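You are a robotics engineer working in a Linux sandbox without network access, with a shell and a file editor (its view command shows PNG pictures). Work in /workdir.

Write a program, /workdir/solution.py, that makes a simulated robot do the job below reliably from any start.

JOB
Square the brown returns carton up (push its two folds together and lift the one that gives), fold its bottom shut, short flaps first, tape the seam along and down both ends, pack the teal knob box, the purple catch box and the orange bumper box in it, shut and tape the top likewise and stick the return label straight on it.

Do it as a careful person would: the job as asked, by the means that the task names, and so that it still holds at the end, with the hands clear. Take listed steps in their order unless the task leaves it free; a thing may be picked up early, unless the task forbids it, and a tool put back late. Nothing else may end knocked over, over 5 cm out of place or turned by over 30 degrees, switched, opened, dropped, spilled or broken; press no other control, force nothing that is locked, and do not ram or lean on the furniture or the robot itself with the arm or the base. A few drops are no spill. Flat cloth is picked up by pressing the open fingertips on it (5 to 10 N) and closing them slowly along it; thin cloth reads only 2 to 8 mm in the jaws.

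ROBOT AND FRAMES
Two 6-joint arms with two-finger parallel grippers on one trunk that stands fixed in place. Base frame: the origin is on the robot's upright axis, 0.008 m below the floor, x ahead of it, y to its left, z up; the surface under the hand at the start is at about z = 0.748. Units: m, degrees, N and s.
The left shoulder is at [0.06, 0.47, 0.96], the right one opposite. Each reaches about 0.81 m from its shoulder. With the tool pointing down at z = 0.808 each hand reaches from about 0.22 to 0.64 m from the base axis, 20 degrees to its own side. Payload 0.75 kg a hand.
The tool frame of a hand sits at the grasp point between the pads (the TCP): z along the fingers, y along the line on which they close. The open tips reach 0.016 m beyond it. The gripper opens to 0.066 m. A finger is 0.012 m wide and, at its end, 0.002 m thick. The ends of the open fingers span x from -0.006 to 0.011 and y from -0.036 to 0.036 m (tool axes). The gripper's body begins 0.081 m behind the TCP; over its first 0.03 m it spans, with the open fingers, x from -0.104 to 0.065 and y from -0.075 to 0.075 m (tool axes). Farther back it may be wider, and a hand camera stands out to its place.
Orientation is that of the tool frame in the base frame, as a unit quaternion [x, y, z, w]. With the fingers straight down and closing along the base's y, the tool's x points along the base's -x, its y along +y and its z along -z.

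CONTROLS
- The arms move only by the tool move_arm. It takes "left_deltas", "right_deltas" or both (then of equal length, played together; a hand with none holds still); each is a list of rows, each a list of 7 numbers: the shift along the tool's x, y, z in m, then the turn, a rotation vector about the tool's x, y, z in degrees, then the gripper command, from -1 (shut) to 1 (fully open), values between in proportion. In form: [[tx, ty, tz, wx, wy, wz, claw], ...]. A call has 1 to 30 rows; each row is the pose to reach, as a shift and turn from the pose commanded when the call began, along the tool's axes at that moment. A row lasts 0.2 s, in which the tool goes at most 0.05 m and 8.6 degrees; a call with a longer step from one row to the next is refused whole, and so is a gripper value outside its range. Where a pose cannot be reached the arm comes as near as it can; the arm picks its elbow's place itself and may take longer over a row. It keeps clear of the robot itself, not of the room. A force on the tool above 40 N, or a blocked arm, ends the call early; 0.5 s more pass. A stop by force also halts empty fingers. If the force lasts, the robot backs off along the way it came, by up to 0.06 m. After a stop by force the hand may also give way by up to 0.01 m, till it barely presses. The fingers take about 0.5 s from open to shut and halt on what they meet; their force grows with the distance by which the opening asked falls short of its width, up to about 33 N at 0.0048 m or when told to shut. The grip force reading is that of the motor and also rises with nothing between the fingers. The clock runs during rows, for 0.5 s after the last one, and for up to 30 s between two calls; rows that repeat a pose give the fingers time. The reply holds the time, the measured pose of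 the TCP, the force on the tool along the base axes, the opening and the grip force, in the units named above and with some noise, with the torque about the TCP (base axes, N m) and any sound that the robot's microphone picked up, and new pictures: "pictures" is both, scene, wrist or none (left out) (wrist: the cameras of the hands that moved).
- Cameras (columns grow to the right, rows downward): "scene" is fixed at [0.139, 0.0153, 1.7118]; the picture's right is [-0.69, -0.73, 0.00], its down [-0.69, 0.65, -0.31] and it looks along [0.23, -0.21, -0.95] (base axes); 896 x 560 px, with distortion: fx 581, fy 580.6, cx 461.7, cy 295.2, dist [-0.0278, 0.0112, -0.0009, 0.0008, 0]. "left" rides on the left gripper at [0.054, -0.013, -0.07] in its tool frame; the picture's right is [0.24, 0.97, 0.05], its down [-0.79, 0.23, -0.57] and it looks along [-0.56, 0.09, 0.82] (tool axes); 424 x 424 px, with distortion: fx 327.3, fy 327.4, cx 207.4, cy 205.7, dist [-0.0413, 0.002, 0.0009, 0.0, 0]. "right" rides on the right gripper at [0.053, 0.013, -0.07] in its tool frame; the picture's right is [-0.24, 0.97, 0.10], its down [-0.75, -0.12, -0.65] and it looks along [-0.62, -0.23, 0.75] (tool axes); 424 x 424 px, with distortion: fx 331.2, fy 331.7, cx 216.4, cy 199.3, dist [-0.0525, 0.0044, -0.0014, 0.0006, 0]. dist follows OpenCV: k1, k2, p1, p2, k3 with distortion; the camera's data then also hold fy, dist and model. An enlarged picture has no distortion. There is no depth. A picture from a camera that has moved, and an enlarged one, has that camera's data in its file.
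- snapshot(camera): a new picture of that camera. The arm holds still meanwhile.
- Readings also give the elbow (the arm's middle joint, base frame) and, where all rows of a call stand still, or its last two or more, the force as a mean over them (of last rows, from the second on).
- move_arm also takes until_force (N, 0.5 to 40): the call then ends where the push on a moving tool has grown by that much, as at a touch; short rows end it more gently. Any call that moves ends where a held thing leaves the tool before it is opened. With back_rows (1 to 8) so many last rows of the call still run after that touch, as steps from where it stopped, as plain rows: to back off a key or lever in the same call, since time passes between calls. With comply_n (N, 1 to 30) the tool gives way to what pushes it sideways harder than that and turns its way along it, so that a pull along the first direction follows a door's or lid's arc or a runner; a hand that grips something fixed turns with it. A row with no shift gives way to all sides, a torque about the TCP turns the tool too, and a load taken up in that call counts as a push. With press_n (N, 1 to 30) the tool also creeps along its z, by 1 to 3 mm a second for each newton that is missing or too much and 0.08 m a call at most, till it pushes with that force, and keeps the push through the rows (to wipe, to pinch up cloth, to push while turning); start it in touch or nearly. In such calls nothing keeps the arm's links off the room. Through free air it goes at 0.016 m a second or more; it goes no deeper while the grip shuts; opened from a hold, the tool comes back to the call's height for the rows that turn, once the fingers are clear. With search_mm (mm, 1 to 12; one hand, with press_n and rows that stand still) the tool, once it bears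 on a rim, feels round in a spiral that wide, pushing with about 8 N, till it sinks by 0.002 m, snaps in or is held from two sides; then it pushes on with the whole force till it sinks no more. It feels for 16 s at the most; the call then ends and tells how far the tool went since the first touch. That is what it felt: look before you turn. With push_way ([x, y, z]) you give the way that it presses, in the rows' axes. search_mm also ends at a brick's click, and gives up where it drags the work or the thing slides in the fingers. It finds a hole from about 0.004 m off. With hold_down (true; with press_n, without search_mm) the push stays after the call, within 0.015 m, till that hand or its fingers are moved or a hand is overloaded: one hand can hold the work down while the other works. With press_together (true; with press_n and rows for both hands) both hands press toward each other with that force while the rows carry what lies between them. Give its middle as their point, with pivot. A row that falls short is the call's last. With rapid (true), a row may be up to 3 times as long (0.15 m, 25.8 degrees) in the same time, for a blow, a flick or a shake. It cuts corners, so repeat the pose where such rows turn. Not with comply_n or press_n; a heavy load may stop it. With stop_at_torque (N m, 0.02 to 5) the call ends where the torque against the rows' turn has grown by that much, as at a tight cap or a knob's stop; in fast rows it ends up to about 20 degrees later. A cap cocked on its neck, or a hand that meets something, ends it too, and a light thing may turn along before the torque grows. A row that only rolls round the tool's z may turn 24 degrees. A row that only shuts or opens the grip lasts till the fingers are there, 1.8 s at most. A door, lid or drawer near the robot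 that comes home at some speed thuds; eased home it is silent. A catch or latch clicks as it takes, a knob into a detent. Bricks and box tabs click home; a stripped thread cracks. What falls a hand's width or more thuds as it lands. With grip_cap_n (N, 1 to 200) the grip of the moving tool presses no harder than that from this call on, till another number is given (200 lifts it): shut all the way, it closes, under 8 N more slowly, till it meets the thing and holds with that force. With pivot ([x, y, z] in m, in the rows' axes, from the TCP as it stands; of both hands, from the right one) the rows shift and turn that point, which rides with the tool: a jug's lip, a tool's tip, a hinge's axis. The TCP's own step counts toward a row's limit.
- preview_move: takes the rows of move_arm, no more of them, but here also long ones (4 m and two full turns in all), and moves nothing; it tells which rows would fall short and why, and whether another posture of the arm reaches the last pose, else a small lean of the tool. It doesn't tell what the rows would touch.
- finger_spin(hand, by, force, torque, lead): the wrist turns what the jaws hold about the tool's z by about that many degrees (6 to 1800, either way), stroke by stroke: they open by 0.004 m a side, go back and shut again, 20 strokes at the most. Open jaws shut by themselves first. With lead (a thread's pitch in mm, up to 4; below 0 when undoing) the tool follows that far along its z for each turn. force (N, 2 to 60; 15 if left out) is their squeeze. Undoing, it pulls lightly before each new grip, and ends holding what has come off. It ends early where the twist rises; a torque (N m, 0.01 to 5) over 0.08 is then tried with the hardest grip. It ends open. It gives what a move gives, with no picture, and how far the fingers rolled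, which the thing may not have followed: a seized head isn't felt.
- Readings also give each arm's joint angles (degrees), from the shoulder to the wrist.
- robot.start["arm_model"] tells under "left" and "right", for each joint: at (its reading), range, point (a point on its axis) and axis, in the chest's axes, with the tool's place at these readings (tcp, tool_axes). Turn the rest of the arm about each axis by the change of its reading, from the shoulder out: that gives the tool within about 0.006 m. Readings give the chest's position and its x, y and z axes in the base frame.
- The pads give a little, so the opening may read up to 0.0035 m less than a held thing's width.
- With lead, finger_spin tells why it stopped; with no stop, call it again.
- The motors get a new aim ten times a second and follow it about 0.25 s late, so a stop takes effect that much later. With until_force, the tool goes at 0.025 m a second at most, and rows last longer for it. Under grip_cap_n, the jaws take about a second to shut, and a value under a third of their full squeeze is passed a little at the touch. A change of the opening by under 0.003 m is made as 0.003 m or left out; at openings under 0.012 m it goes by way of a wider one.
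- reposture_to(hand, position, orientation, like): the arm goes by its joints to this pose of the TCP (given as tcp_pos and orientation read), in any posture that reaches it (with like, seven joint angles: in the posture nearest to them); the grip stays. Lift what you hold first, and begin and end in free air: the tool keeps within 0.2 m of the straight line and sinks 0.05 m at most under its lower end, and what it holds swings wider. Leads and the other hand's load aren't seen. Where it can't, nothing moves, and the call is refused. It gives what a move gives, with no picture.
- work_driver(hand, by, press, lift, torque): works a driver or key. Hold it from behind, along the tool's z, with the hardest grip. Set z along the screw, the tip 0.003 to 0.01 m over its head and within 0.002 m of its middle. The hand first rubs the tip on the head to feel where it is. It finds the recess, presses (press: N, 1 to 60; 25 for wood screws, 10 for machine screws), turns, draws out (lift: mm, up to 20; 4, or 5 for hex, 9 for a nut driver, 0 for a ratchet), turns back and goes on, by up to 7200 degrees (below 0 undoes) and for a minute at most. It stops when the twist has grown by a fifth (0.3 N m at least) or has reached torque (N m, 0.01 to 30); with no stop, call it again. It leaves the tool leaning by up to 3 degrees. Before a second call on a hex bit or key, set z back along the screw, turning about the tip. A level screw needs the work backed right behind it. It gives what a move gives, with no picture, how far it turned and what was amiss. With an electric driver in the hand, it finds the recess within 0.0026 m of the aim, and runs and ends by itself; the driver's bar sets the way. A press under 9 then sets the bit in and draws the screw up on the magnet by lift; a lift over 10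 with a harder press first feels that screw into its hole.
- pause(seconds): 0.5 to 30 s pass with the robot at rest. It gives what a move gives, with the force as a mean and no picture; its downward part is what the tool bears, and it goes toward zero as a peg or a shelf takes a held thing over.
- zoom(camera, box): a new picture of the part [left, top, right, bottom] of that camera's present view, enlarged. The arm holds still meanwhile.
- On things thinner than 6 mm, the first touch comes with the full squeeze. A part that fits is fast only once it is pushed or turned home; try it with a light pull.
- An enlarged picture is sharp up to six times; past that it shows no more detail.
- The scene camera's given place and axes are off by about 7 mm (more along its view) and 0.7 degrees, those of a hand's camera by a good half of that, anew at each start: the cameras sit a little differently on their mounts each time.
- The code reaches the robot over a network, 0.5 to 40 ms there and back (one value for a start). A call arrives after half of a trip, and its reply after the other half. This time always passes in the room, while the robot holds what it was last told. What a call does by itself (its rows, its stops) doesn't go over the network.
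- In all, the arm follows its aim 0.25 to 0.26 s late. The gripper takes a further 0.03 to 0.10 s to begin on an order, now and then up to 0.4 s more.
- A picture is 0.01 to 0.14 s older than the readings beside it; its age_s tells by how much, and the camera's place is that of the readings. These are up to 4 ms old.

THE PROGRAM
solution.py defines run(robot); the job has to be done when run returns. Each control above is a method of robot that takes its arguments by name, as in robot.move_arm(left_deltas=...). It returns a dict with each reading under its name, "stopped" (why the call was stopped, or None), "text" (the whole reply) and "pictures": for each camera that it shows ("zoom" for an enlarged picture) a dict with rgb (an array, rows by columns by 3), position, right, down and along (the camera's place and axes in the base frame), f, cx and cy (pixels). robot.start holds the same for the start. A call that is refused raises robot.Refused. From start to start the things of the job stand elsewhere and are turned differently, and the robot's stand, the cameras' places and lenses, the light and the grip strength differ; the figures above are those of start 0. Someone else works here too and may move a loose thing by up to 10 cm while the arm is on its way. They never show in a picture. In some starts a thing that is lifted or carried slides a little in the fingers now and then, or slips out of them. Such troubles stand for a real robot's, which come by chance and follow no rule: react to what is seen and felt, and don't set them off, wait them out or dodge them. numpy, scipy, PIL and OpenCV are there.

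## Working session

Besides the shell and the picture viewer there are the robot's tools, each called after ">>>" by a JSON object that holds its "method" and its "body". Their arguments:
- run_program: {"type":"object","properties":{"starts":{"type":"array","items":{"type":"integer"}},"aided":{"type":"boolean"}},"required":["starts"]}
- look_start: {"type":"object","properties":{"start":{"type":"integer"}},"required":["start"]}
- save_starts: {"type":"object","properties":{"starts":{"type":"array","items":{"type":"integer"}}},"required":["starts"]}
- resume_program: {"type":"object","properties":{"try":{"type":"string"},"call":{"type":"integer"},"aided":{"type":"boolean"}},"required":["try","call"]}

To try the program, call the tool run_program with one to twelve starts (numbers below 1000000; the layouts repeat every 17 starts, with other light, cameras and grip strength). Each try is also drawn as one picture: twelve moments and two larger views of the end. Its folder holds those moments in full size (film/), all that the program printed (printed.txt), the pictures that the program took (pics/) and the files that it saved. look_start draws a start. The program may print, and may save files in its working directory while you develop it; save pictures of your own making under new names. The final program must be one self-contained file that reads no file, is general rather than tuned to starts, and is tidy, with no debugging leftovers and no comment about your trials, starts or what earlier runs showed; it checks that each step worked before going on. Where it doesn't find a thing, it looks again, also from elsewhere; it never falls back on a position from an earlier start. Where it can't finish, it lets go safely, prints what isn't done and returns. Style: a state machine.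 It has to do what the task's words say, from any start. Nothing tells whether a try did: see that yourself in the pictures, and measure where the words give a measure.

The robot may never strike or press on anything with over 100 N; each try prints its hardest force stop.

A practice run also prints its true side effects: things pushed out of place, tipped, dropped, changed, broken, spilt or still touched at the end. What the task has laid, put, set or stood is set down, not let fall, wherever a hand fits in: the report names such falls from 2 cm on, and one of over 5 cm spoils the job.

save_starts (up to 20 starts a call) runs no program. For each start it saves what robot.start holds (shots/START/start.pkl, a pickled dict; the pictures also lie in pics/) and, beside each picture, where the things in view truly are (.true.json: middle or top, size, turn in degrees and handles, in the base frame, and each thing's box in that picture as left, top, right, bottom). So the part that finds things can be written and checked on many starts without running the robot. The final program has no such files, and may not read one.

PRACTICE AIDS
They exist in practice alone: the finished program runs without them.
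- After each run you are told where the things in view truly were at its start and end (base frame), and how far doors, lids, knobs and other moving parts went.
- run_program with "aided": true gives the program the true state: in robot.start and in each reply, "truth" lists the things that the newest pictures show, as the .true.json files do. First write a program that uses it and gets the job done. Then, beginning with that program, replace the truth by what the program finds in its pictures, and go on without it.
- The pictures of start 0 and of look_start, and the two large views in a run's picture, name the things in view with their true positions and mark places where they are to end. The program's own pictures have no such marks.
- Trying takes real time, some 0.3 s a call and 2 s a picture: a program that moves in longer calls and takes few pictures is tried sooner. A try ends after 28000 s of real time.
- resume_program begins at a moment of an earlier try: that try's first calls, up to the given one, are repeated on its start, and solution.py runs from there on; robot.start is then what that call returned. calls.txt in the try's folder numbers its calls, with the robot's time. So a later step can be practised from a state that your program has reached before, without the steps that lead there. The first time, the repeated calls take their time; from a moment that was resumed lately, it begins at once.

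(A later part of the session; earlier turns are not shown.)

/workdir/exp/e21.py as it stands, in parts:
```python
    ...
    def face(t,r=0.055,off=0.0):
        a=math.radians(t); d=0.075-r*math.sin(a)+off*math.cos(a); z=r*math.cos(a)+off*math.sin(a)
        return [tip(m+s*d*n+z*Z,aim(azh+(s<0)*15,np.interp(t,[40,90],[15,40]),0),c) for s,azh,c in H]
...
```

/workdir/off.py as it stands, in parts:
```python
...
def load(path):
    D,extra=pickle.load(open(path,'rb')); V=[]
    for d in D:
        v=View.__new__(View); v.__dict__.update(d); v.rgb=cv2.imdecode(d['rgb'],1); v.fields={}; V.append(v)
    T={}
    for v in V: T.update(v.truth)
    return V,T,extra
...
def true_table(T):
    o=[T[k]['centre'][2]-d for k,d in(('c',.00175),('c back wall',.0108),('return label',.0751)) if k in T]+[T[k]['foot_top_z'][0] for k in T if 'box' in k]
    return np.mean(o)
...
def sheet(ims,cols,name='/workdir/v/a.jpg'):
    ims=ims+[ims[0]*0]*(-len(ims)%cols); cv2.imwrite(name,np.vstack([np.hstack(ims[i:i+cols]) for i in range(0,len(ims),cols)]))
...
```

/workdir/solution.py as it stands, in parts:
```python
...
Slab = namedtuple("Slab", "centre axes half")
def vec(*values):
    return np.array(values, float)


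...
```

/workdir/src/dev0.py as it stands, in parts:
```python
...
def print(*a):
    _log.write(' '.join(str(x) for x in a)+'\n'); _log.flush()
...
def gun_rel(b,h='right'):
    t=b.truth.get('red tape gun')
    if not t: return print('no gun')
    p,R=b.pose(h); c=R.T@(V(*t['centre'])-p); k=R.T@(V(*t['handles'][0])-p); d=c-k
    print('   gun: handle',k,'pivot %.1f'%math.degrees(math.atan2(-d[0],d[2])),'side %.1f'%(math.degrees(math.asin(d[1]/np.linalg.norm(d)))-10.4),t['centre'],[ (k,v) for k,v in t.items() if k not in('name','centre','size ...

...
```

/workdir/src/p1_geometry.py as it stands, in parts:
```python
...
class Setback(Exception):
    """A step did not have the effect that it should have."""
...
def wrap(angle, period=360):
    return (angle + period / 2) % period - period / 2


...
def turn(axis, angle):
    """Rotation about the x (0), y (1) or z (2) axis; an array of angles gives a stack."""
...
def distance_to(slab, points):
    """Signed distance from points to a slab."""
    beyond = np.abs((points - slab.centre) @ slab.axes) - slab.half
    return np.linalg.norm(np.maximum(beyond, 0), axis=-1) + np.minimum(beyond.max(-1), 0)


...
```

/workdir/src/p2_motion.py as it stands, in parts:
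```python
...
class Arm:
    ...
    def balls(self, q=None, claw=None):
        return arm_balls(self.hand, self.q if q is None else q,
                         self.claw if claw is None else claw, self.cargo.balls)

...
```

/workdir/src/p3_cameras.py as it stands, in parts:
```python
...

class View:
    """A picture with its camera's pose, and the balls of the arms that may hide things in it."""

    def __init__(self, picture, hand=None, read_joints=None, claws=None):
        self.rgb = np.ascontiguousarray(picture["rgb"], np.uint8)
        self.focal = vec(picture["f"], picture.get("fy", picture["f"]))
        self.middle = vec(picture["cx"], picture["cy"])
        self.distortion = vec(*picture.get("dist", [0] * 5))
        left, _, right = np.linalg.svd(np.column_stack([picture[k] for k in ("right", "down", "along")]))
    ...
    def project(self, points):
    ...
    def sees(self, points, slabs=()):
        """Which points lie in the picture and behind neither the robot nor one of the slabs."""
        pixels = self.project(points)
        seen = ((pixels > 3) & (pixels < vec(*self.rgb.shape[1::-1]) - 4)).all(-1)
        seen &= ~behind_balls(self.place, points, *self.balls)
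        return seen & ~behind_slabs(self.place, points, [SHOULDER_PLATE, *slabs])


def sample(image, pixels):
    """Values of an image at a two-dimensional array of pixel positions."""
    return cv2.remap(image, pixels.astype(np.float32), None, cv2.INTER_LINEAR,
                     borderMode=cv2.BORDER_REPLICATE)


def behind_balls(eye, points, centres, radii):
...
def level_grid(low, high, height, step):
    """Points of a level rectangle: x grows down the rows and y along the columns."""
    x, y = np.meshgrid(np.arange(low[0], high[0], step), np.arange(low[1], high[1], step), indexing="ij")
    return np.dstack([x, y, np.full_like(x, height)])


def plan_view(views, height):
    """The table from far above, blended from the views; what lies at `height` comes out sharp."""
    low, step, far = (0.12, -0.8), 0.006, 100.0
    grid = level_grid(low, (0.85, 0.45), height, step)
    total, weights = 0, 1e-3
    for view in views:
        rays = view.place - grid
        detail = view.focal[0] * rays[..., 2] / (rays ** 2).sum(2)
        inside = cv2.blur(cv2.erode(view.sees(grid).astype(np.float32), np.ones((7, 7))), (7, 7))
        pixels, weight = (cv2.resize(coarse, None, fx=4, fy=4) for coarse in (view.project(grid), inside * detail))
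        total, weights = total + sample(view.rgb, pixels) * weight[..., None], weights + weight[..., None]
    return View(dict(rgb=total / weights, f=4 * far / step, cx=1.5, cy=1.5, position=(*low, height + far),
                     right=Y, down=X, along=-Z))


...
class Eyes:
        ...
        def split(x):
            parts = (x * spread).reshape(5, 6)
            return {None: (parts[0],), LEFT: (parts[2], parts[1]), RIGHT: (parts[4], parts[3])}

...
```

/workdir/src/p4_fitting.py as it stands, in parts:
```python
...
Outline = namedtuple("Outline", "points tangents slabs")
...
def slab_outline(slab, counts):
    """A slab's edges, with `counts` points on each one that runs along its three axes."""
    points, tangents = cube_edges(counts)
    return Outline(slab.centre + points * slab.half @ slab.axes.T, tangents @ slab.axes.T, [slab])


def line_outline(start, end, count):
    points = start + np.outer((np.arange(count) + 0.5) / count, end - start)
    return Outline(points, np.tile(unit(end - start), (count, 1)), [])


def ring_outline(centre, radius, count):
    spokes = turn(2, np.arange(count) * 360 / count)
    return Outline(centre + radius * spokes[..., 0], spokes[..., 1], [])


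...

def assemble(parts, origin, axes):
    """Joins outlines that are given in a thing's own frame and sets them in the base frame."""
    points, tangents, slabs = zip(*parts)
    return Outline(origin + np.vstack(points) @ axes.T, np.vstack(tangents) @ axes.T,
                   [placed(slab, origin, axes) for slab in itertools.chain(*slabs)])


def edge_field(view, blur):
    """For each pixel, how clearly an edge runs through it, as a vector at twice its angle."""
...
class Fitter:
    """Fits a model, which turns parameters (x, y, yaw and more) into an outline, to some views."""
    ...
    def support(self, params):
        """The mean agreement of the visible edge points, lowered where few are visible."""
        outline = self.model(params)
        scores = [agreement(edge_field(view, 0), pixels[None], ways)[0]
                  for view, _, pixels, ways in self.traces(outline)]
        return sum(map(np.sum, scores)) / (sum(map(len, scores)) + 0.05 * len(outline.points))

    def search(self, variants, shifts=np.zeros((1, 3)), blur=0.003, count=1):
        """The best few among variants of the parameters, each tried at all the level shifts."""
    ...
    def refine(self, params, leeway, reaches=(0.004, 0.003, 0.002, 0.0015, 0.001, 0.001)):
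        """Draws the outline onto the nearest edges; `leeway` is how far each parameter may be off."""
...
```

View /workdir/v/a.jpg

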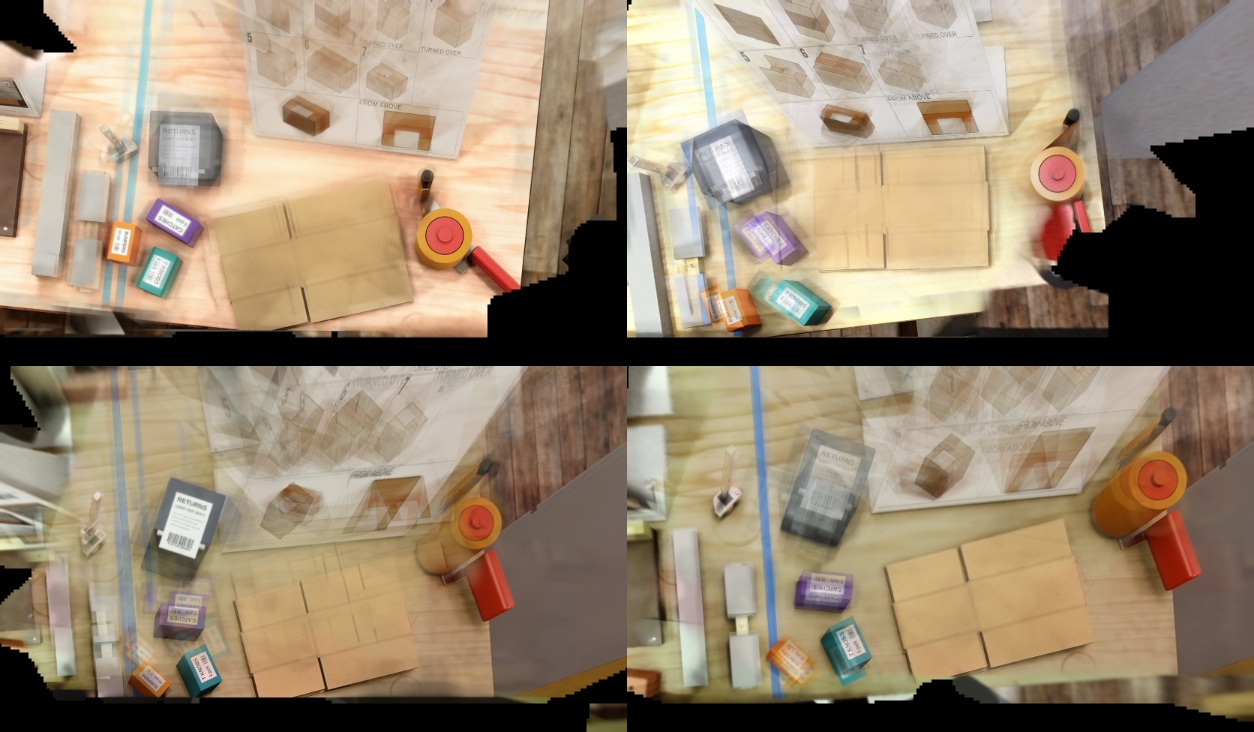

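```bash
cd /workdir; export OMP_NUM_THREADS=1 OPENBLAS_NUM_THREADS=1
cat > src/p5_things.py <<'E'
# ---------------------------------------------------------------- the things of the job
# A thing's parameters begin with x, y, yaw and the height of what it rests on.

BOARD = 0.0035
HALF_LENGTH, HALF_WIDTH, HALF_HEIGHT = 0.11, 0.075, 0.0507  # of the carton, between its creases
FLAP = 0.075
FOLD_HEIGHT = 0.0087  # of the flat carton's upper crease

LABEL_HALF, LABEL_HEIGHT = vec(0.057, 0.038, 0.0002), 0.075
FEEDER = Slab(vec(0.0295, 0, 0.0372), np.eye(3), vec(0.0545, 0.06, 0.0372))  # from under the label's middle
LEAFLET = Slab(turn(1, -62) @ vec(0.1485, 0, -0.001), turn(1, -62), vec(0.1485, 0.21, 0.001))  # from its foot

# The tape gun's frame: x runs to its nose and z along its roller.
GUN_HALF_THICKNESS = 0.029
GUN_HANDLE = Slab(vec(-0.093, -0.017, 0), np.eye(3), vec(0.06, 0.011, 0.015))
GUN_ROLL, GUN_ROLLER = vec(0.036, 0.009, 0), vec(0.141, -0.051, 0)
ROLL_RADIUS, ROLLER_RADIUS = 0.054, 0.012


def pose_of(params):
    return params[[0, 1, 3]], turn(2, params[2])


def flat_shape():
    """The flat carton, from the middle of its lower long wall."""
    left, slit, right = -HALF_LENGTH, 2 * HALF_WIDTH - HALF_LENGTH, 2 * HALF_WIDTH + HALF_LENGTH
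    low, high, edge = 2 * BOARD, FOLD_HEIGHT + BOARD, HALF_HEIGHT + FLAP
    lines = [((left, -HALF_HEIGHT, low), (left, HALF_HEIGHT, low), 10), ((right, -edge, high), (right, edge, high), 22)]
    for side in (-1, 1):
        lines += [((slit, side * edge, high), (right, side * edge, high), 18),
                  ((left, side * edge, BOARD), (slit, side * edge, BOARD), 10),
                  ((left, side * HALF_HEIGHT, BOARD), (left, side * edge, BOARD), 6),
                  ((slit, side * HALF_HEIGHT, high), (slit, side * edge, high), 10),
                  ((slit - BOARD, side * HALF_HEIGHT, high), (slit - BOARD, side * edge, high), 10)]
    body = Slab(vec(HALF_WIDTH, 0, 0), np.eye(3), vec(HALF_WIDTH + HALF_LENGTH, edge, BOARD))
    return assemble([line_outline(vec(*a), vec(*b), n) for a, b, n in lines] + [solid(body)])


def feeder_shape():
    label = Slab(LABEL_HEIGHT * Z, np.eye(3), LABEL_HALF)
    return assemble([sheet_outline(label, (20, 14)), slab_outline(FEEDER, (8, 8, 5))])


def gun_shape():
    parts = [slab_outline(GUN_HANDLE, (16, 3, 4))]
    for side in (-Z, Z):
        parts += [ring_outline(GUN_ROLL + 0.024 * side, ROLL_RADIUS, 36),
                  ring_outline(GUN_ROLL + 0.0255 * side, 0.038, 28),
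                  ring_outline(GUN_ROLLER + 0.026 * side, ROLLER_RADIUS, 16)]
    for centre, radius, half in ((GUN_ROLL, ROLL_RADIUS, 0.024), (GUN_ROLLER, ROLLER_RADIUS, 0.026)):
        parts += [solid(Slab(centre, turn(2, angle), vec(0.96 * radius, 0.255 * radius, half)))
                  for angle in range(0, 180, 30)]
    return assemble(parts)


GUN_SHAPE = gun_shape()


def rigid(shape):
    return lambda params: assemble([shape], *pose_of(params))


def box_outline(params):
    """A small box; its parameters end with its length, width and height."""
    body = Slab(params[6] / 2 * Z, np.eye(3), params[4:] / 2)
    return assemble([slab_outline(body, (8, 5, 3))], *pose_of(params))


def tint(rgb, hue):
    """From 0 to 1, how strongly pixels have a hue."""
    hsv = cv2.cvtColor(rgb.astype(np.float32), cv2.COLOR_RGB2HSV)
    return np.exp(-(wrap(hsv[..., 0] - hue[0]) / hue[1]) ** 2) * hsv[..., 1] ** 2 * (hsv[..., 2] > 30)


class Thing:
    """Something on the table: its model, where it was last seen and how it is found.

    `top` is the height of its plainest edges, `yaws` the ways it may be turned at first,
    `size` its usual size where that varies, and `hue` the middle and width of its colour.
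    """

    def __init__(self, name, model, top, yaws, size=np.zeros(0), hue=None):
        self.name, self.model, self.top, self.yaws, self.size, self.hue = name, model, top, yaws, size, hue
        self.params = None

    @property
    def pose(self):
        return pose_of(self.params)

    @property
    def slabs(self):
        return [] if self.params is None else self.model(self.params).slabs

    def guesses(self, views, table):
        """Likely parameters, from a search of the whole table or round the last known place."""
        plan = plan_view(views, table + self.top)
        spots = level_grid((0.2, -0.72), (0.8, 0.36), table + self.top, 0.008).reshape(-1, 3)
        yaws, size = self.yaws, self.size
        if self.params is not None:
            spots, size = spots[np.linalg.norm(spots[:, :2] - self.params[:2], axis=1) < 0.2], self.params[4:]
            yaws = yaws if self.hue else self.params[2] + np.arange(-60, 61, 5)
        if self.hue:
            votes = sample(cv2.GaussianBlur(tint(plan.rgb, self.hue), None, 17), plan.project(spots[None]))[0]
            spots = spots[votes >= 0.6 * votes.max()]
        middle = spots.mean(0)
        variants = [np.r_[middle[:2], yaw, table, size] for yaw in yaws]
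        return Fitter(self.model, [plan]).search(variants, spots - middle, count=4)

    def find(self, views, table, others=()):
        """Updates the parameters from the views; tells whether the thing was seen."""
        fitter = Fitter(self.model, views, others)
        leeway = np.r_[0.01, 0.01, 4, 0, self.size * (0.06 if self.params is None else 0)]
        if self.params is not None:
            fit = fitter.refine(self.params, leeway)
            if fitter.support(fit) > 0.3:
                self.params = fit
                return True
        fit = max((fitter.refine(guess, leeway) for guess in self.guesses(views, table)), key=fitter.support)
        LOG("find", self.name, fit, fitter.support(fit))
        if fitter.support(fit) > 0.17:
            self.params = fit
        return self.params is fit


FLAT, GUN, LABEL, GUIDE = "flat carton", "tape gun", "return label", "leaflet"
BOXES = ("teal knob box", "purple catch box", "orange bumper box")


def things_of_the_job():
    things = [Thing(FLAT, rigid(flat_shape()), 0.008, range(-135, -44, 3)),
              Thing(GUN, rigid(assemble([GUN_SHAPE], GUN_HALF_THICKNESS * Z)), 0.052, range(-60, 91, 5)),
              Thing(LABEL, rigid(feeder_shape()), LABEL_HEIGHT, range(-60, 61, 6)),
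              Thing(GUIDE, rigid(sheet_outline(LEAFLET, (12, 40))), 0.002, np.arange(-20, 21, 1.5))]
    sizes = (vec(0.09, 0.052, 0.036), vec(0.1, 0.05, 0.034), vec(0.08, 0.045, 0.03))
    for name, size, hue in zip(BOXES, sizes, ((172, 18), (275, 25), (20, 10))):
        things.append(Thing(name, box_outline, size[2], range(0, 180, 9), size, hue))
    return {thing.name: thing for thing in things}


def table_height(points):
    """The height at which most of the features lie."""
    heights = points[abs(points[:, 2] - 0.742) < 0.02, 2]
    if len(heights) < 10:
        raise Setback("the table top was not found")
    near = abs(heights[:, None] - heights) < 0.002
    return np.median(heights[near[near.sum(1).argmax()]])


E
python3 - <<'E'
s=open('src/p4_fitting.py').read()
s=s.replace('''def ring_outline(''','''def sheet_outline(slab, counts):
    """The four edges of a thin slab's upper face."""
    corners = [slab.centre + slab.axes @ (slab.half * (a, b, 1)) for a, b in ((1, 1), (-1, 1), (-1, -1), (1, -1))]
    return assemble([line_outline(corners[i - 1], corners[i], counts[1 - i % 2]) for i in range(4)] + [solid(slab)])


def solid(slab):
    return Outline(np.zeros((0, 3)), np.zeros((0, 3)), [slab])


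def ring_outline(''')
s=s.replace("def assemble(parts, origin, axes):","def assemble(parts, origin=np.zeros(3), axes=np.eye(3)):")
open('src/p4_fitting.py','w').write(s)
s=open('src/p3_cameras.py').read()
s=s.replace("seen &= ~behind_balls(self.place, points, *self.balls)","seen &= ~behind_balls(self.place, points, self.balls[0], 1.15 * self.balls[1])")
open('src/p3_cameras.py','w').write(s)
E
cat > /tmp/t2.py <<'E'
exec(open('off.py').read())
def LOG(*a): global sup; sup=a[-1]
names={FLAT:'c',GUN:'red tape gun',LABEL:'return label',GUIDE:'carton leaflet'}
for s in sys.argv[1:]:
    V,T,ex=load(f'cache/s{s}.pkl'); z=table_height(ex['P']); th=things_of_the_job(); o=[]; t0=time.time()
    for n,t in th.items():
        ok=t.find(V,z); tr=T.get(names.get(n,n))
        if not ok or tr is None: o.append(f'{n[:4]} {ok} {sup:.2f}'); continue
        d=(t.params[:2]-tr['centre'][:2])*1000
        o.append(f"{n[:4]} {d[0]:.0f},{d[1]:.0f},{wrap(t.params[2]-tr['yaw'],90):.0f} {sup:.2f}"+(f" {np.abs(t.params[4:]-tr['size']).max()*1000:.0f}" if n in BOXES else ''))
    print(s,f'{time.time()-t0:.0f}s',' | '.join(o),flush=True)
E
(python3 /tmp/t2.py 3 7 12 36 44 102 > /tmp/a.txt 2>&1 &  python3 /tmp/t2.py 10 103 15 4 5 6 9 > /tmp/b.txt 2>&1; wait); cat /tmp/a.txt /tmp/b.txt
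```

```text
3 6s flat 2,-2,-1 0.45 | tape -2,-1,0 0.55 | retu False 0.08 | leaf False 0.16 | teal 2,0,-1 0.63 2 | purp 2,-2,-0 0.63 1 | oran 2,-7,-6 0.22 6
7 6s flat -3,-1,0 0.47 | tape -3,1,1 0.49 | retu False 0.13 | leaf False 0.09 | teal -4,1,-0 0.78 2 | purp -4,1,1 0.82 2 | oran -5,-756,-42 0.19 2
12 6s flat -2,-2,0 0.43 | tape -2,-1,1 0.54 | retu -4,0,1 0.52 | leaf -527,486,4 0.28 | teal -4,-1,-0 0.72 1 | purp -5,0,1 0.74 1 | oran False 0.13
36 6s flat -2,1,-0 0.38 | tape -6,13,-17 0.41 | retu False 0.07 | leaf -91,-82,0 0.29 | teal -4,2,1 0.75 1 | purp -3,2,0 0.73 1 | oran -15,-599,-20 0.20 1
44 6s flat False 0.15 | tape 4,32,37 0.34 | retu False 0.12 | leaf -476,183,2 0.29 | teal 3,-1,-0 0.75 2 | purp 4,-1,-0 0.77 1 | oran False 0.09
102 6s flat 1,-1,-1 0.41 | tape -3,1,-1 0.48 | retu False 0.14 | leaf -94,-12,-0 0.44 | teal 1,-2,0 0.78 2 | purp 1,-1,-1 0.79 1 | oran 210,-718,-30 0.22 6
10 6s flat -4,-13,-1 0.20 | tape True 0.24 | retu -6,-18,-1 0.27 | leaf True 0.42 | teal -1,-15,1 0.31 3 | purp 0,-13,-1 0.31 4 | oran -165,147,5 0.22 1
103 6s flat -1,-3,-0 0.44 | tape -3,-2,-0 0.54 | retu False 0.11 | leaf -502,-155,-0 0.42 | teal -0,-2,-0 0.75 2 | purp 0,-2,-0 0.70 2 | oran False 0.07
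15 7s flat -0,-7,-0 0.37 | tape -16,7,-28 0.39 | retu False 0.13 | leaf -98,99,-0 0.24 | teal -0,-4,-1 0.67 2 | purp 2,-5,-0 0.72 2 | oran 1,-3,-0 0.56 2
4 6s flat 6,4,1 0.52 | tape 10,5,1 0.51 | retu False 0.12 | leaf False 0.13 | teal 1,4,1 0.76 2 | purp 0,5,1 0.72 1 | oran False 0.09
5 6s flat False 0.10 | tape 10,27,7 0.17 | retu -6,3,1 0.24 | leaf -97,13,1 0.33 | teal -2,2,0 0.60 13 | purp -3,4,1 0.62 12 | oran 304,-521,26 0.20 11
6 6s flat False 0.14 | tape False 0.07 | retu -4,5,0 0.56 | leaf False 0.13 | teal -4,4,0 0.69 1 | purp -4,4,1 0.76 1 | oran False 0.14
9 5s flat 2,-5,-1 0.46 | tape -1,-5,0 0.45 | retu False 0.11 | leaf -92,8,0 0.40 | teal 2,-4,-0 0.71 1 | purp 4,-6,-0 0.76 1 | oran False 0.10
```

```bash
cd /workdir; export OMP_NUM_THREADS=1 OPENBLAS_NUM_THREADS=1
python3 - <<'E'
s=open('src/p5_things.py').read()
a=s.index("    def guesses("); b=s.index("    def find(")
s=s[:a]+'''    def guesses(self, views, table):
        """Likely parameters, from sliding the outline over the whole table at each yaw."""
        plan = plan_view(views, table + self.top)
        field = cv2.resize(edge_field(plan, 1), None, fx=0.5, fy=0.5, interpolation=cv2.INTER_AREA)
        spots = level_grid(PLAN_LOW - 0.0015, (1, 1), 0, 0.003)[:field.shape[0], :field.shape[1], :2]
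        weight, yaws, size = np.ones(field.shape[:2]), self.yaws, self.size
        if self.params is not None:
            weight, size = np.linalg.norm(spots - self.params[:2], axis=2) < 0.2, self.params[4:]
        if self.hue:
            weight = weight * np.minimum(cv2.GaussianBlur(tint(plan.rgb[::2, ::2], self.hue), None, 7), 0.08)
        peaks = []
        for yaw in yaws:
            outline = self.model(np.r_[0, 0, yaw, 0, size])
            level = (abs(outline.points[:, 2] - self.top) < 0.012) & (abs(outline.tangents[:, 2]) < 0.95)
            reach = math.ceil(abs(outline.points[level, :2]).max() / 0.003)
            down, across, _ = outline.tangents[level].T
            kernel = np.zeros((2 * reach + 1, 2 * reach + 1, 2), np.float32)
            rows, columns = (outline.points[level, :2] / 0.003 + reach).round().astype(int).T
            kernel[rows, columns] = np.c_[across ** 2 - down ** 2, 2 * across * down]
            scores = weight * sum(cv2.filter2D(field[..., i], -1, kernel[..., i]) for i in (0, 1))
            best = np.unravel_index(scores.argmax(), scores.shape)
            peaks.append((scores[best], np.r_[spots[best], yaw, table, size]))
        guesses = []
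        for _, guess in sorted(peaks, key=lambda peak: -peak[0]):
            if all(np.linalg.norm((guess - other)[:3] / (0.015, 0.015, 8)) > 1 for other in guesses):
                guesses.append(guess)
        return guesses[:3]

'''+s[b:]
s=s.replace("range(-135, -44, 3)","np.arange(-135, -44, 1.2)").replace("range(-60, 91, 5)","range(-60, 91, 2)").replace("range(-60, 61, 6)","range(-60, 61, 3)").replace("range(0, 180, 9)","range(0, 180, 5)")
open('src/p5_things.py','w').write(s)
s=open('src/p3_cameras.py').read()
s=s.replace("    low, step, far = (0.12, -0.8), 0.006, 100.0\n    grid = level_grid(low, (0.85, 0.45), height, step)","    step, far = 0.006, 100.0\n    grid = level_grid(PLAN_LOW, PLAN_HIGH, height, step)").replace("position=(*low, height + far)","position=(*PLAN_LOW, height + far)")
s=s.replace("class View:","PLAN_LOW, PLAN_HIGH = vec(0.12, -0.8), vec(0.85, 0.45)  # corners of the area that is searched\n\n\nclass View:",1)
open('src/p3_cameras.py','w').write(s)
E
(python3 /tmp/t2.py 3 7 12 36 44 102 > /tmp/a.txt 2>&1 &  python3 /tmp/t2.py 10 103 15 4 5 6 9 > /tmp/b.txt 2>&1; wait); cat /tmp/a.txt /tmp/b.txt
cat > /tmp/t1.py <<'E'
exec(open('off.py').read())
ims=[]
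for s,hh in ((10,0.033),(5,0.033)):
    V,T,ex=load(f'cache/s{s}.pkl'); P=ex['P']; z=table_height(P); print(z,true_table(T),np.histogram(P[:,2],np.arange(0.72,0.77,0.002))[0])
    ims.append(cv2.resize(plan_view(V,z+hh).rgb[::-1,::-1,::-1],None,fx=0.75,fy=0.75))
sheet(ims,2)
E
python3 /tmp/t1.py; grep calib runs/047*/log.txt runs/048_start5/log.txt runs/048_start3/log.txt
```

```text
3 7s flat 2,-2,-1 0.45 | tape -2,-1,-0 0.55 | retu 3,-2,-0 0.52 | leaf -93,8,-1 0.47 | teal 2,0,-1 0.63 2 | purp -5,-14,-1 0.41 1 | oran 4,-1,-0 0.57 2
7 7s flat -3,-1,0 0.47 | tape -3,1,1 0.49 | retu -5,1,-0 0.60 | leaf -96,9,0 0.45 | teal -4,1,-0 0.78 2 | purp -4,1,1 0.82 2 | oran -4,1,1 0.71 2
12 8s flat -2,-2,0 0.43 | tape -2,-1,1 0.54 | retu -4,0,1 0.52 | leaf -96,-0,0 0.44 | teal -4,-1,-0 0.72 1 | purp -5,0,1 0.74 1 | oran -5,-0,0 0.68 1
36 8s flat -4,1,0 0.39 | tape -2,2,0 0.53 | retu -4,2,0 0.49 | leaf -96,-4,1 0.42 | teal -4,2,0 0.75 2 | purp -3,2,0 0.73 1 | oran -4,3,0 0.70 1
44 8s flat 1,-3,-0 0.41 | tape 2,-2,0 0.54 | retu 4,-2,-0 0.53 | leaf -91,-3,-1 0.44 | teal 3,-1,-0 0.75 2 | purp 4,-1,-0 0.77 1 | oran 4,-1,0 0.68 1
102 7s flat -1,-1,-0 0.39 | tape -3,1,-1 0.48 | retu 0,-2,-0 0.57 | leaf -94,-12,-0 0.44 | teal 1,-2,-0 0.78 2 | purp 1,-1,-1 0.78 1 | oran 171,-731,-24 0.22 7
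10 7s flat -5,-12,-0 0.22 | tape True 0.23 | retu -6,-18,-1 0.27 | leaf True 0.54 | teal 3,6,-2 0.20 5 | purp -17,10,-1 0.19 5 | oran -125,79,26 0.30 3
103 7s flat -2,-3,-0 0.44 | tape -3,-2,-0 0.54 | retu -1,-3,0 0.51 | leaf -95,-19,0 0.33 | teal -0,-2,-0 0.75 2 | purp 0,-2,-0 0.69 2 | oran -1,-2,-1 0.71 2
15 7s flat -0,-7,-0 0.37 | tape -6,-7,-1 0.49 | retu 2,-7,-0 0.52 | leaf -96,-11,-0 0.40 | teal -0,-4,-1 0.67 2 | purp 3,-13,-0 0.63 18 | oran 1,-3,-0 0.56 2
4 7s flat 6,4,1 0.52 | tape 10,5,1 0.51 | retu -0,7,1 0.53 | leaf -88,20,1 0.41 | teal 1,4,1 0.76 2 | purp -1,14,1 0.59 18 | oran -2,5,1 0.67 1
5 8s flat -2,5,1 0.20 | tape 3,10,1 0.18 | retu -6,3,1 0.24 | leaf -96,25,2 0.29 | teal -2,2,0 0.60 13 | purp -10,-7,0 0.44 12 | oran 304,-522,26 0.20 11
6 7s flat -2,2,1 0.38 | tape 0,4,0 0.53 | retu -4,5,0 0.56 | leaf -96,12,0 0.54 | teal -4,4,0 0.69 1 | purp -4,4,1 0.76 1 | oran -4,3,1 0.68 1
9 8s flat 2,-5,-1 0.46 | tape -1,-5,0 0.45 | retu 3,-7,-1 0.58 | leaf -92,8,0 0.40 | teal 2,-4,-0 0.72 1 | purp 4,-6,-0 0.76 1 | oran 3,-5,-1 0.70 1
0.7589215612762569 0.7468916666666666 [ 0  0  0  0  0  0  0  0  1  1  2  2 12 26  2  4  9 21 29 76  2  2  2  1  1]
0.7487560809768465 0.7350583333333334 [ 0  0  0  0  0  0  1  3 27 39  9  5 14 27 47  7  2  0  1  1  0  0  0  0  4]
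runs/047_start10/log.txt:[25 39] calib [139 129 115 102 135  42  46  29 142 115   1  51 126 140 101] 0.2762 [ 0.     0.    -0.005 -0.431  0.188 -0.299] [array([-0.217, -0.32 ,  0.469, -0.059, -2.2  ,  3.352]), array([-0.82 , -0.16 ,  0.063,  1.305, -0.184, -1.187])]
runs/048_start5/log.txt:[28 44] calib [119  77  45  53  99  59  53 131  38  86  80  75  20  58 141 153  83] 0.4229 [-0.005 -0.002 -0.005 -0.428 -0.079  1.073] [array([ 2.13 , -0.197, -0.193, -3.723,  3.425, -1.412]), array([ 0.474, -0.151, -0.221,  0.088, -0.414, -0.03 ])]
runs/048_start3/log.txt:[28 45] calib [ 61  19  80  34  77  21  52  57  44  65  48  42  42  26  98 121  62] 0.4598 [ 0.003 -0.004  0.008 -0.225  0.191 -0.735] [array([-1.556,  1.004, -1.084,  3.507, -0.787,  1.129]), array([ 0.322,  0.07 ,  0.423, -1.699, -0.881,  5.155])]
```

View /workdir/v/a.jpg

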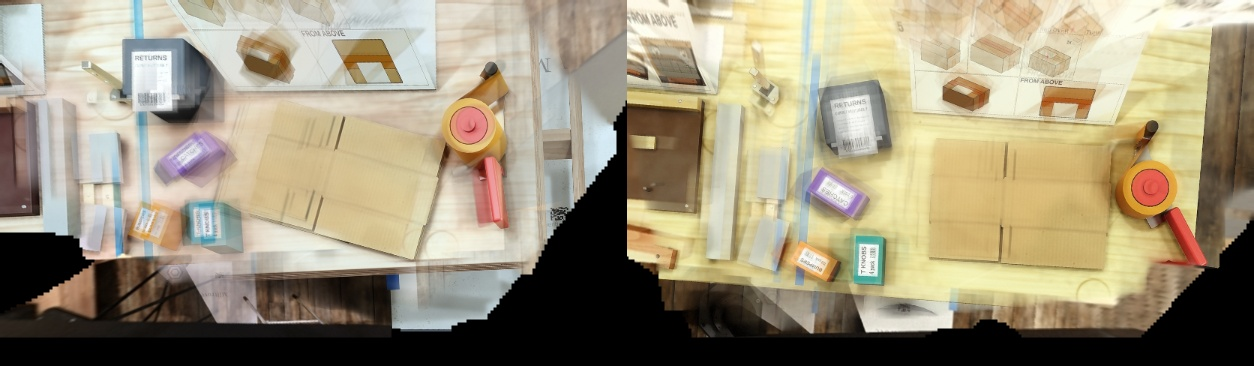

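```bash
cd /workdir; export OMP_NUM_THREADS=1 OPENBLAS_NUM_THREADS=1
python3 - <<'E'
s=open('src/p5_things.py').read()
s=s.replace("def guesses(self, views, table):","def guesses(self, views, table, others):")
s=s.replace('''        spots = level_grid(PLAN_LOW - 0.0015, (1, 1), 0, 0.003)[:field.shape[0], :field.shape[1], :2]
''','''        spots = level_grid(PLAN_LOW - 0.0015, (1, 1), table, 0.003)[:field.shape[0], :field.shape[1]]
''').replace("np.linalg.norm(spots - self.params[:2], axis=2) < 0.2","np.linalg.norm(spots - self.pose[0], axis=2) < 0.2").replace("np.r_[spots[best], yaw","np.r_[spots[best][:2], yaw")
s=s.replace('''            weight = weight * np.minimum(cv2.GaussianBlur(tint(plan.rgb[::2, ::2], self.hue), None, 7), 0.08)
''','''            colour = tint(plan.rgb[::2, ::2], self.hue)
            for slab in others:
                colour[distance_to(slab, spots) < 0.01] = 0
            colour = cv2.GaussianBlur(cv2.morphologyEx(colour, cv2.MORPH_CLOSE, np.ones((15, 15))), None, 9)
            weight = weight * colour * (colour / (cv2.dilate(colour, np.ones((21, 21))) + 1e-9)) ** 6
''')
s=s.replace("self.guesses(views, table))","self.guesses(views, table, others))")
a=s.index("def table_height")
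s=s[:a]+'''def table_height(points):
    """The height under which most features lie on the table, the flat carton or the label."""
    heights = np.arange(0.72, 0.765, 0.0005)
    counts = [np.exp(-((points[:, 2] - level - heights[:, None]) / 0.002) ** 2).sum(1)
              for level in (0, FOLD_HEIGHT + BOARD, LABEL_HEIGHT)]
    return heights[np.sqrt(counts).sum(0).argmax()]


'''
open('src/p5_things.py','w').write(s)
s=open('/tmp/t2.py').read()
s=s.replace("t.find(V,z)","t.find(V,z,[s for q in th.values() for s in q.slabs])")
s=s.replace("    print(s,","    o.append(str(np.round(1000*(vec(z,*[Fitter(t.model,V).refine(t.params,np.r_[0.01,0.01,4,0.004,t.size*0.06])[3] for t in th.values() if t.params is not None])-true_table(T)),1)))\n    print(s,")
open('/tmp/t2.py','w').write(s)
E
(python3 /tmp/t2.py 3 7 12 36 44 102 > /tmp/a.txt 2>&1 &  python3 /tmp/t2.py 10 103 15 4 5 6 9 > /tmp/b.txt 2>&1; wait); cat /tmp/a.txt /tmp/b.txt
```

```text
3 9s flat 2,-2,-1 0.47 | tape -3,-1,-0 0.55 | retu 2,-2,-0 0.54 | leaf -94,8,-1 0.49 | teal 2,0,-1 0.68 2 | purp 2,-2,-0 0.67 1 | oran 4,-1,-0 0.63 1 | [-1.1  0.2 -1.9 -1.2  1.5  2.1  1.3  1.2]
7 8s flat -3,-1,0 0.47 | tape -3,1,1 0.49 | retu -4,1,-0 0.60 | leaf -96,9,0 0.45 | teal -4,1,-0 0.78 2 | purp -4,1,0 0.82 2 | oran -4,1,1 0.71 2 | [1.8 2.2 2.7 1.2 7.2 2.2 2.  1.4]
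12 9s flat -2,-2,0 0.43 | tape -2,-1,1 0.55 | retu -5,0,1 0.52 | leaf -96,-0,0 0.45 | teal -4,-1,-0 0.73 1 | purp -5,0,1 0.75 1 | oran -5,-0,0 0.68 1 | [-0.1  1.3 -0.6 -0.2  4.3  1.5  1.6  1.6]
36 9s flat -4,0,0 0.40 | tape -2,2,0 0.54 | retu -4,2,0 0.50 | leaf -96,-4,1 0.43 | teal -4,2,1 0.76 1 | purp -3,2,0 0.73 1 | oran -4,3,0 0.70 1 | [2.4 3.4 3.  2.8 7.  2.7 3.  2.6]
44 9s flat 1,-3,-0 0.42 | tape 2,-1,0 0.54 | retu 4,-2,-0 0.53 | leaf -91,-3,-1 0.45 | teal 3,-1,-0 0.76 2 | purp 4,-1,-1 0.77 1 | oran False 0.10 | [-1.9 -0.9 -1.4 -1.9  2.3  0.1 -0.7]
102 9s flat -1,-1,-0 0.40 | tape -2,1,-1 0.48 | retu 0,-2,-0 0.57 | leaf -93,-12,-0 0.43 | teal 1,-2,0 0.78 2 | purp 1,-1,-0 0.78 1 | oran 221,-714,-31 0.24 3 | [ 0.9 -0.8 -1.2  0.8  4.9  1.4  1.8 -0.6]
10 8s flat 2,-4,-0 0.44 | tape True 0.51 | retu 5,-3,-1 0.49 | leaf True 0.56 | teal 4,-2,-0 0.80 1 | purp 5,-2,-1 0.77 1 | oran -126,113,19 0.33 4 | [-0.4  0.6  0.6 -1.   3.7  0.  -0.2  0.1]
103 9s flat -1,-3,-0 0.44 | tape -3,-3,-0 0.52 | retu -0,-3,0 0.53 | leaf -93,2,0 0.41 | teal 0,-3,-0 0.76 2 | purp 0,-2,-0 0.73 2 | oran -195,459,-21 0.22 2 | [2.4 2.5 3.6 1.9 7.7 2.6 2.4 2.1]
15 8s flat -1,-7,-0 0.40 | tape -6,-7,-1 0.54 | retu 2,-7,-0 0.61 | leaf -97,-11,-0 0.47 | teal -0,-4,-1 0.71 1 | purp 2,-5,-0 0.75 1 | oran 1,-3,-0 0.63 2 | [-2.6 -0.9 -1.2 -2.8  3.2 -0.9 -1.6 -0.8]
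4 9s flat 6,4,1 0.52 | tape 10,5,1 0.52 | retu -1,7,1 0.53 | leaf -88,20,1 0.42 | teal 1,4,1 0.77 2 | purp 0,5,1 0.73 1 | oran -2,5,1 0.71 2 | [ 0.3 -0.1  0.6  0.   5.2  1.3  1.3  0.9]
5 9s flat 2,5,1 0.35 | tape 6,6,1 0.43 | retu -2,6,1 0.58 | leaf False 0.13 | teal -2,2,0 0.77 3 | purp -3,4,1 0.77 2 | oran -6,-4,1 0.56 15 | [2.9 2.7 0.2 3.1 2.6 3.4 3.7]
6 8s flat -2,2,1 0.38 | tape 0,4,0 0.53 | retu -4,5,0 0.56 | leaf -96,12,0 0.55 | teal -4,4,0 0.69 1 | purp -4,4,1 0.76 1 | oran -4,4,0 0.69 1 | [ 0.3 -0.5  0.5  0.   4.2  1.4  1.4  0.7]
9 8s flat 2,-5,-1 0.46 | tape -1,-5,0 0.45 | retu 3,-7,-1 0.58 | leaf -92,8,0 0.40 | teal 2,-4,-0 0.71 1 | purp 4,-6,-0 0.76 1 | oran False 0.16 | [-3.1 -1.5 -1.  -3.6  2.9 -0.9 -2. ]
```

```bash
cd /workdir; export OMP_NUM_THREADS=1 OPENBLAS_NUM_THREADS=1
cat > /tmp/t1.py <<'E'
exec(open('off.py').read())
import json
R={n:[] for n in BOXES+('table','c')}; LAY={}
for d in sorted(glob.glob('shots/*')):
    st=pickle.load(open(d+'/start.pkl','rb')); s=int(d.split('/')[1])
    for cam in ('scene','left','right'):
        T=json.load(open(f'{d}/pics/000_{cam}.true.json')); T=T if isinstance(T,list) else T.get('things',T); v=View(st['pictures'][cam])
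        hsv=cv2.cvtColor(v.rgb.astype(np.float32),cv2.COLOR_RGB2HSV)
        for t in T:
            LAY.setdefault(s%17,{}).setdefault(t['name'],t)
            if t['name'] in BOXES:
                o=slab_outline(Slab(vec(*t['centre']),turn(2,t['yaw']),vec(*t['size'])/2),(2,2,2)); px=v.project(o.points)
                if not v.sees(o.points).all(): continue
                m=np.zeros(hsv.shape[:2],np.uint8); cv2.fillConvexPoly(m,cv2.convexHull(px.astype(np.int32)),1); h=hsv[m>0]; h=h[h[:,2]>50]
                h0={BOXES[0]:172,BOXES[1]:275,BOXES[2]:25}[t['name']]; h=h[abs(wrap(h[:,0]-h0))<45]
                if len(h)<300: continue
                h=h[h[:,1]>=np.quantile(h[:,1],0.7)]; R[t['name']].append([*np.median(h,0)[:2],*t['size'],t['tilt']])
            if t['name']=='brown returns carton back wall' and cam=='scene':
                p=v.project(vec(*t['centre'])).astype(int); 
                if hsv[p[1],p[0],2]>90: R['c'].append(hsv[p[1],p[0],:2])
for n,r in R.items():
    if r: print(n,len(r)); print(np.quantile(r,[0,0.05,.5,.95,1],axis=0).T)
pickle.dump(LAY,open('cache/layouts.pkl','wb'))
for k in sorted(LAY): print(k,[n for n in BOXES+('brown returns carton','red tape gun','return label','carton leaflet') if n not in LAY[k]],end=';')
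E
python3 /tmp/t1.py
```

```text
teal knob box 57
[[160.465 164.18  178.636 190.074 195.273]
 [  0.476   0.509   0.645   0.74    0.79 ]
 [  0.086   0.087   0.091   0.096   0.097]
 [  0.05    0.051   0.052   0.056   0.056]
 [  0.034   0.035   0.036   0.039   0.039]
 [  0.      0.      0.      0.      0.   ]]
purple catch box 77
[[254.919 260.754 270.    288.922 307.317]
 [  0.342   0.402   0.504   0.634   0.667]
 [  0.095   0.097   0.101   0.107   0.108]
 [  0.048   0.049   0.05    0.054   0.054]
 [  0.032   0.033   0.034   0.036   0.037]
 [  0.      0.      0.      0.      0.   ]]
orange bumper box 63
[[ 8.152 15.816 29.524 36.51  38.71 ]
 [ 0.205  0.567  0.8    0.979  0.989]
 [ 0.076  0.078  0.081  0.086  0.086]
 [ 0.043  0.044  0.045  0.048  0.048]
 [ 0.029  0.029  0.03   0.032  0.032]
 [ 0.     0.     0.     0.     0.   ]]
c 30
[[ 23.736  27.485  36.077 162.75  220.   ]
 [  0.065   0.091   0.431   0.554   0.59 ]]
0 ['red tape gun', 'carton leaflet'];1 ['carton leaflet'];2 ['red tape gun', 'carton leaflet'];3 ['red tape gun', 'carton leaflet'];4 ['red tape gun', 'carton leaflet'];5 [];6 ['red tape gun'];7 ['red tape gun', 'carton leaflet'];8 ['red tape gun', 'carton leaflet'];9 ['red tape gun', 'carton leaflet'];10 ['red tape gun', 'carton leaflet'];11 ['red tape gun', 'carton leaflet'];12 ['carton leaflet'];13 ['carton leaflet'];14 ['red tape gun', 'carton leaflet'];15 ['carton leaflet'];16 ['carton leaflet'];
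```

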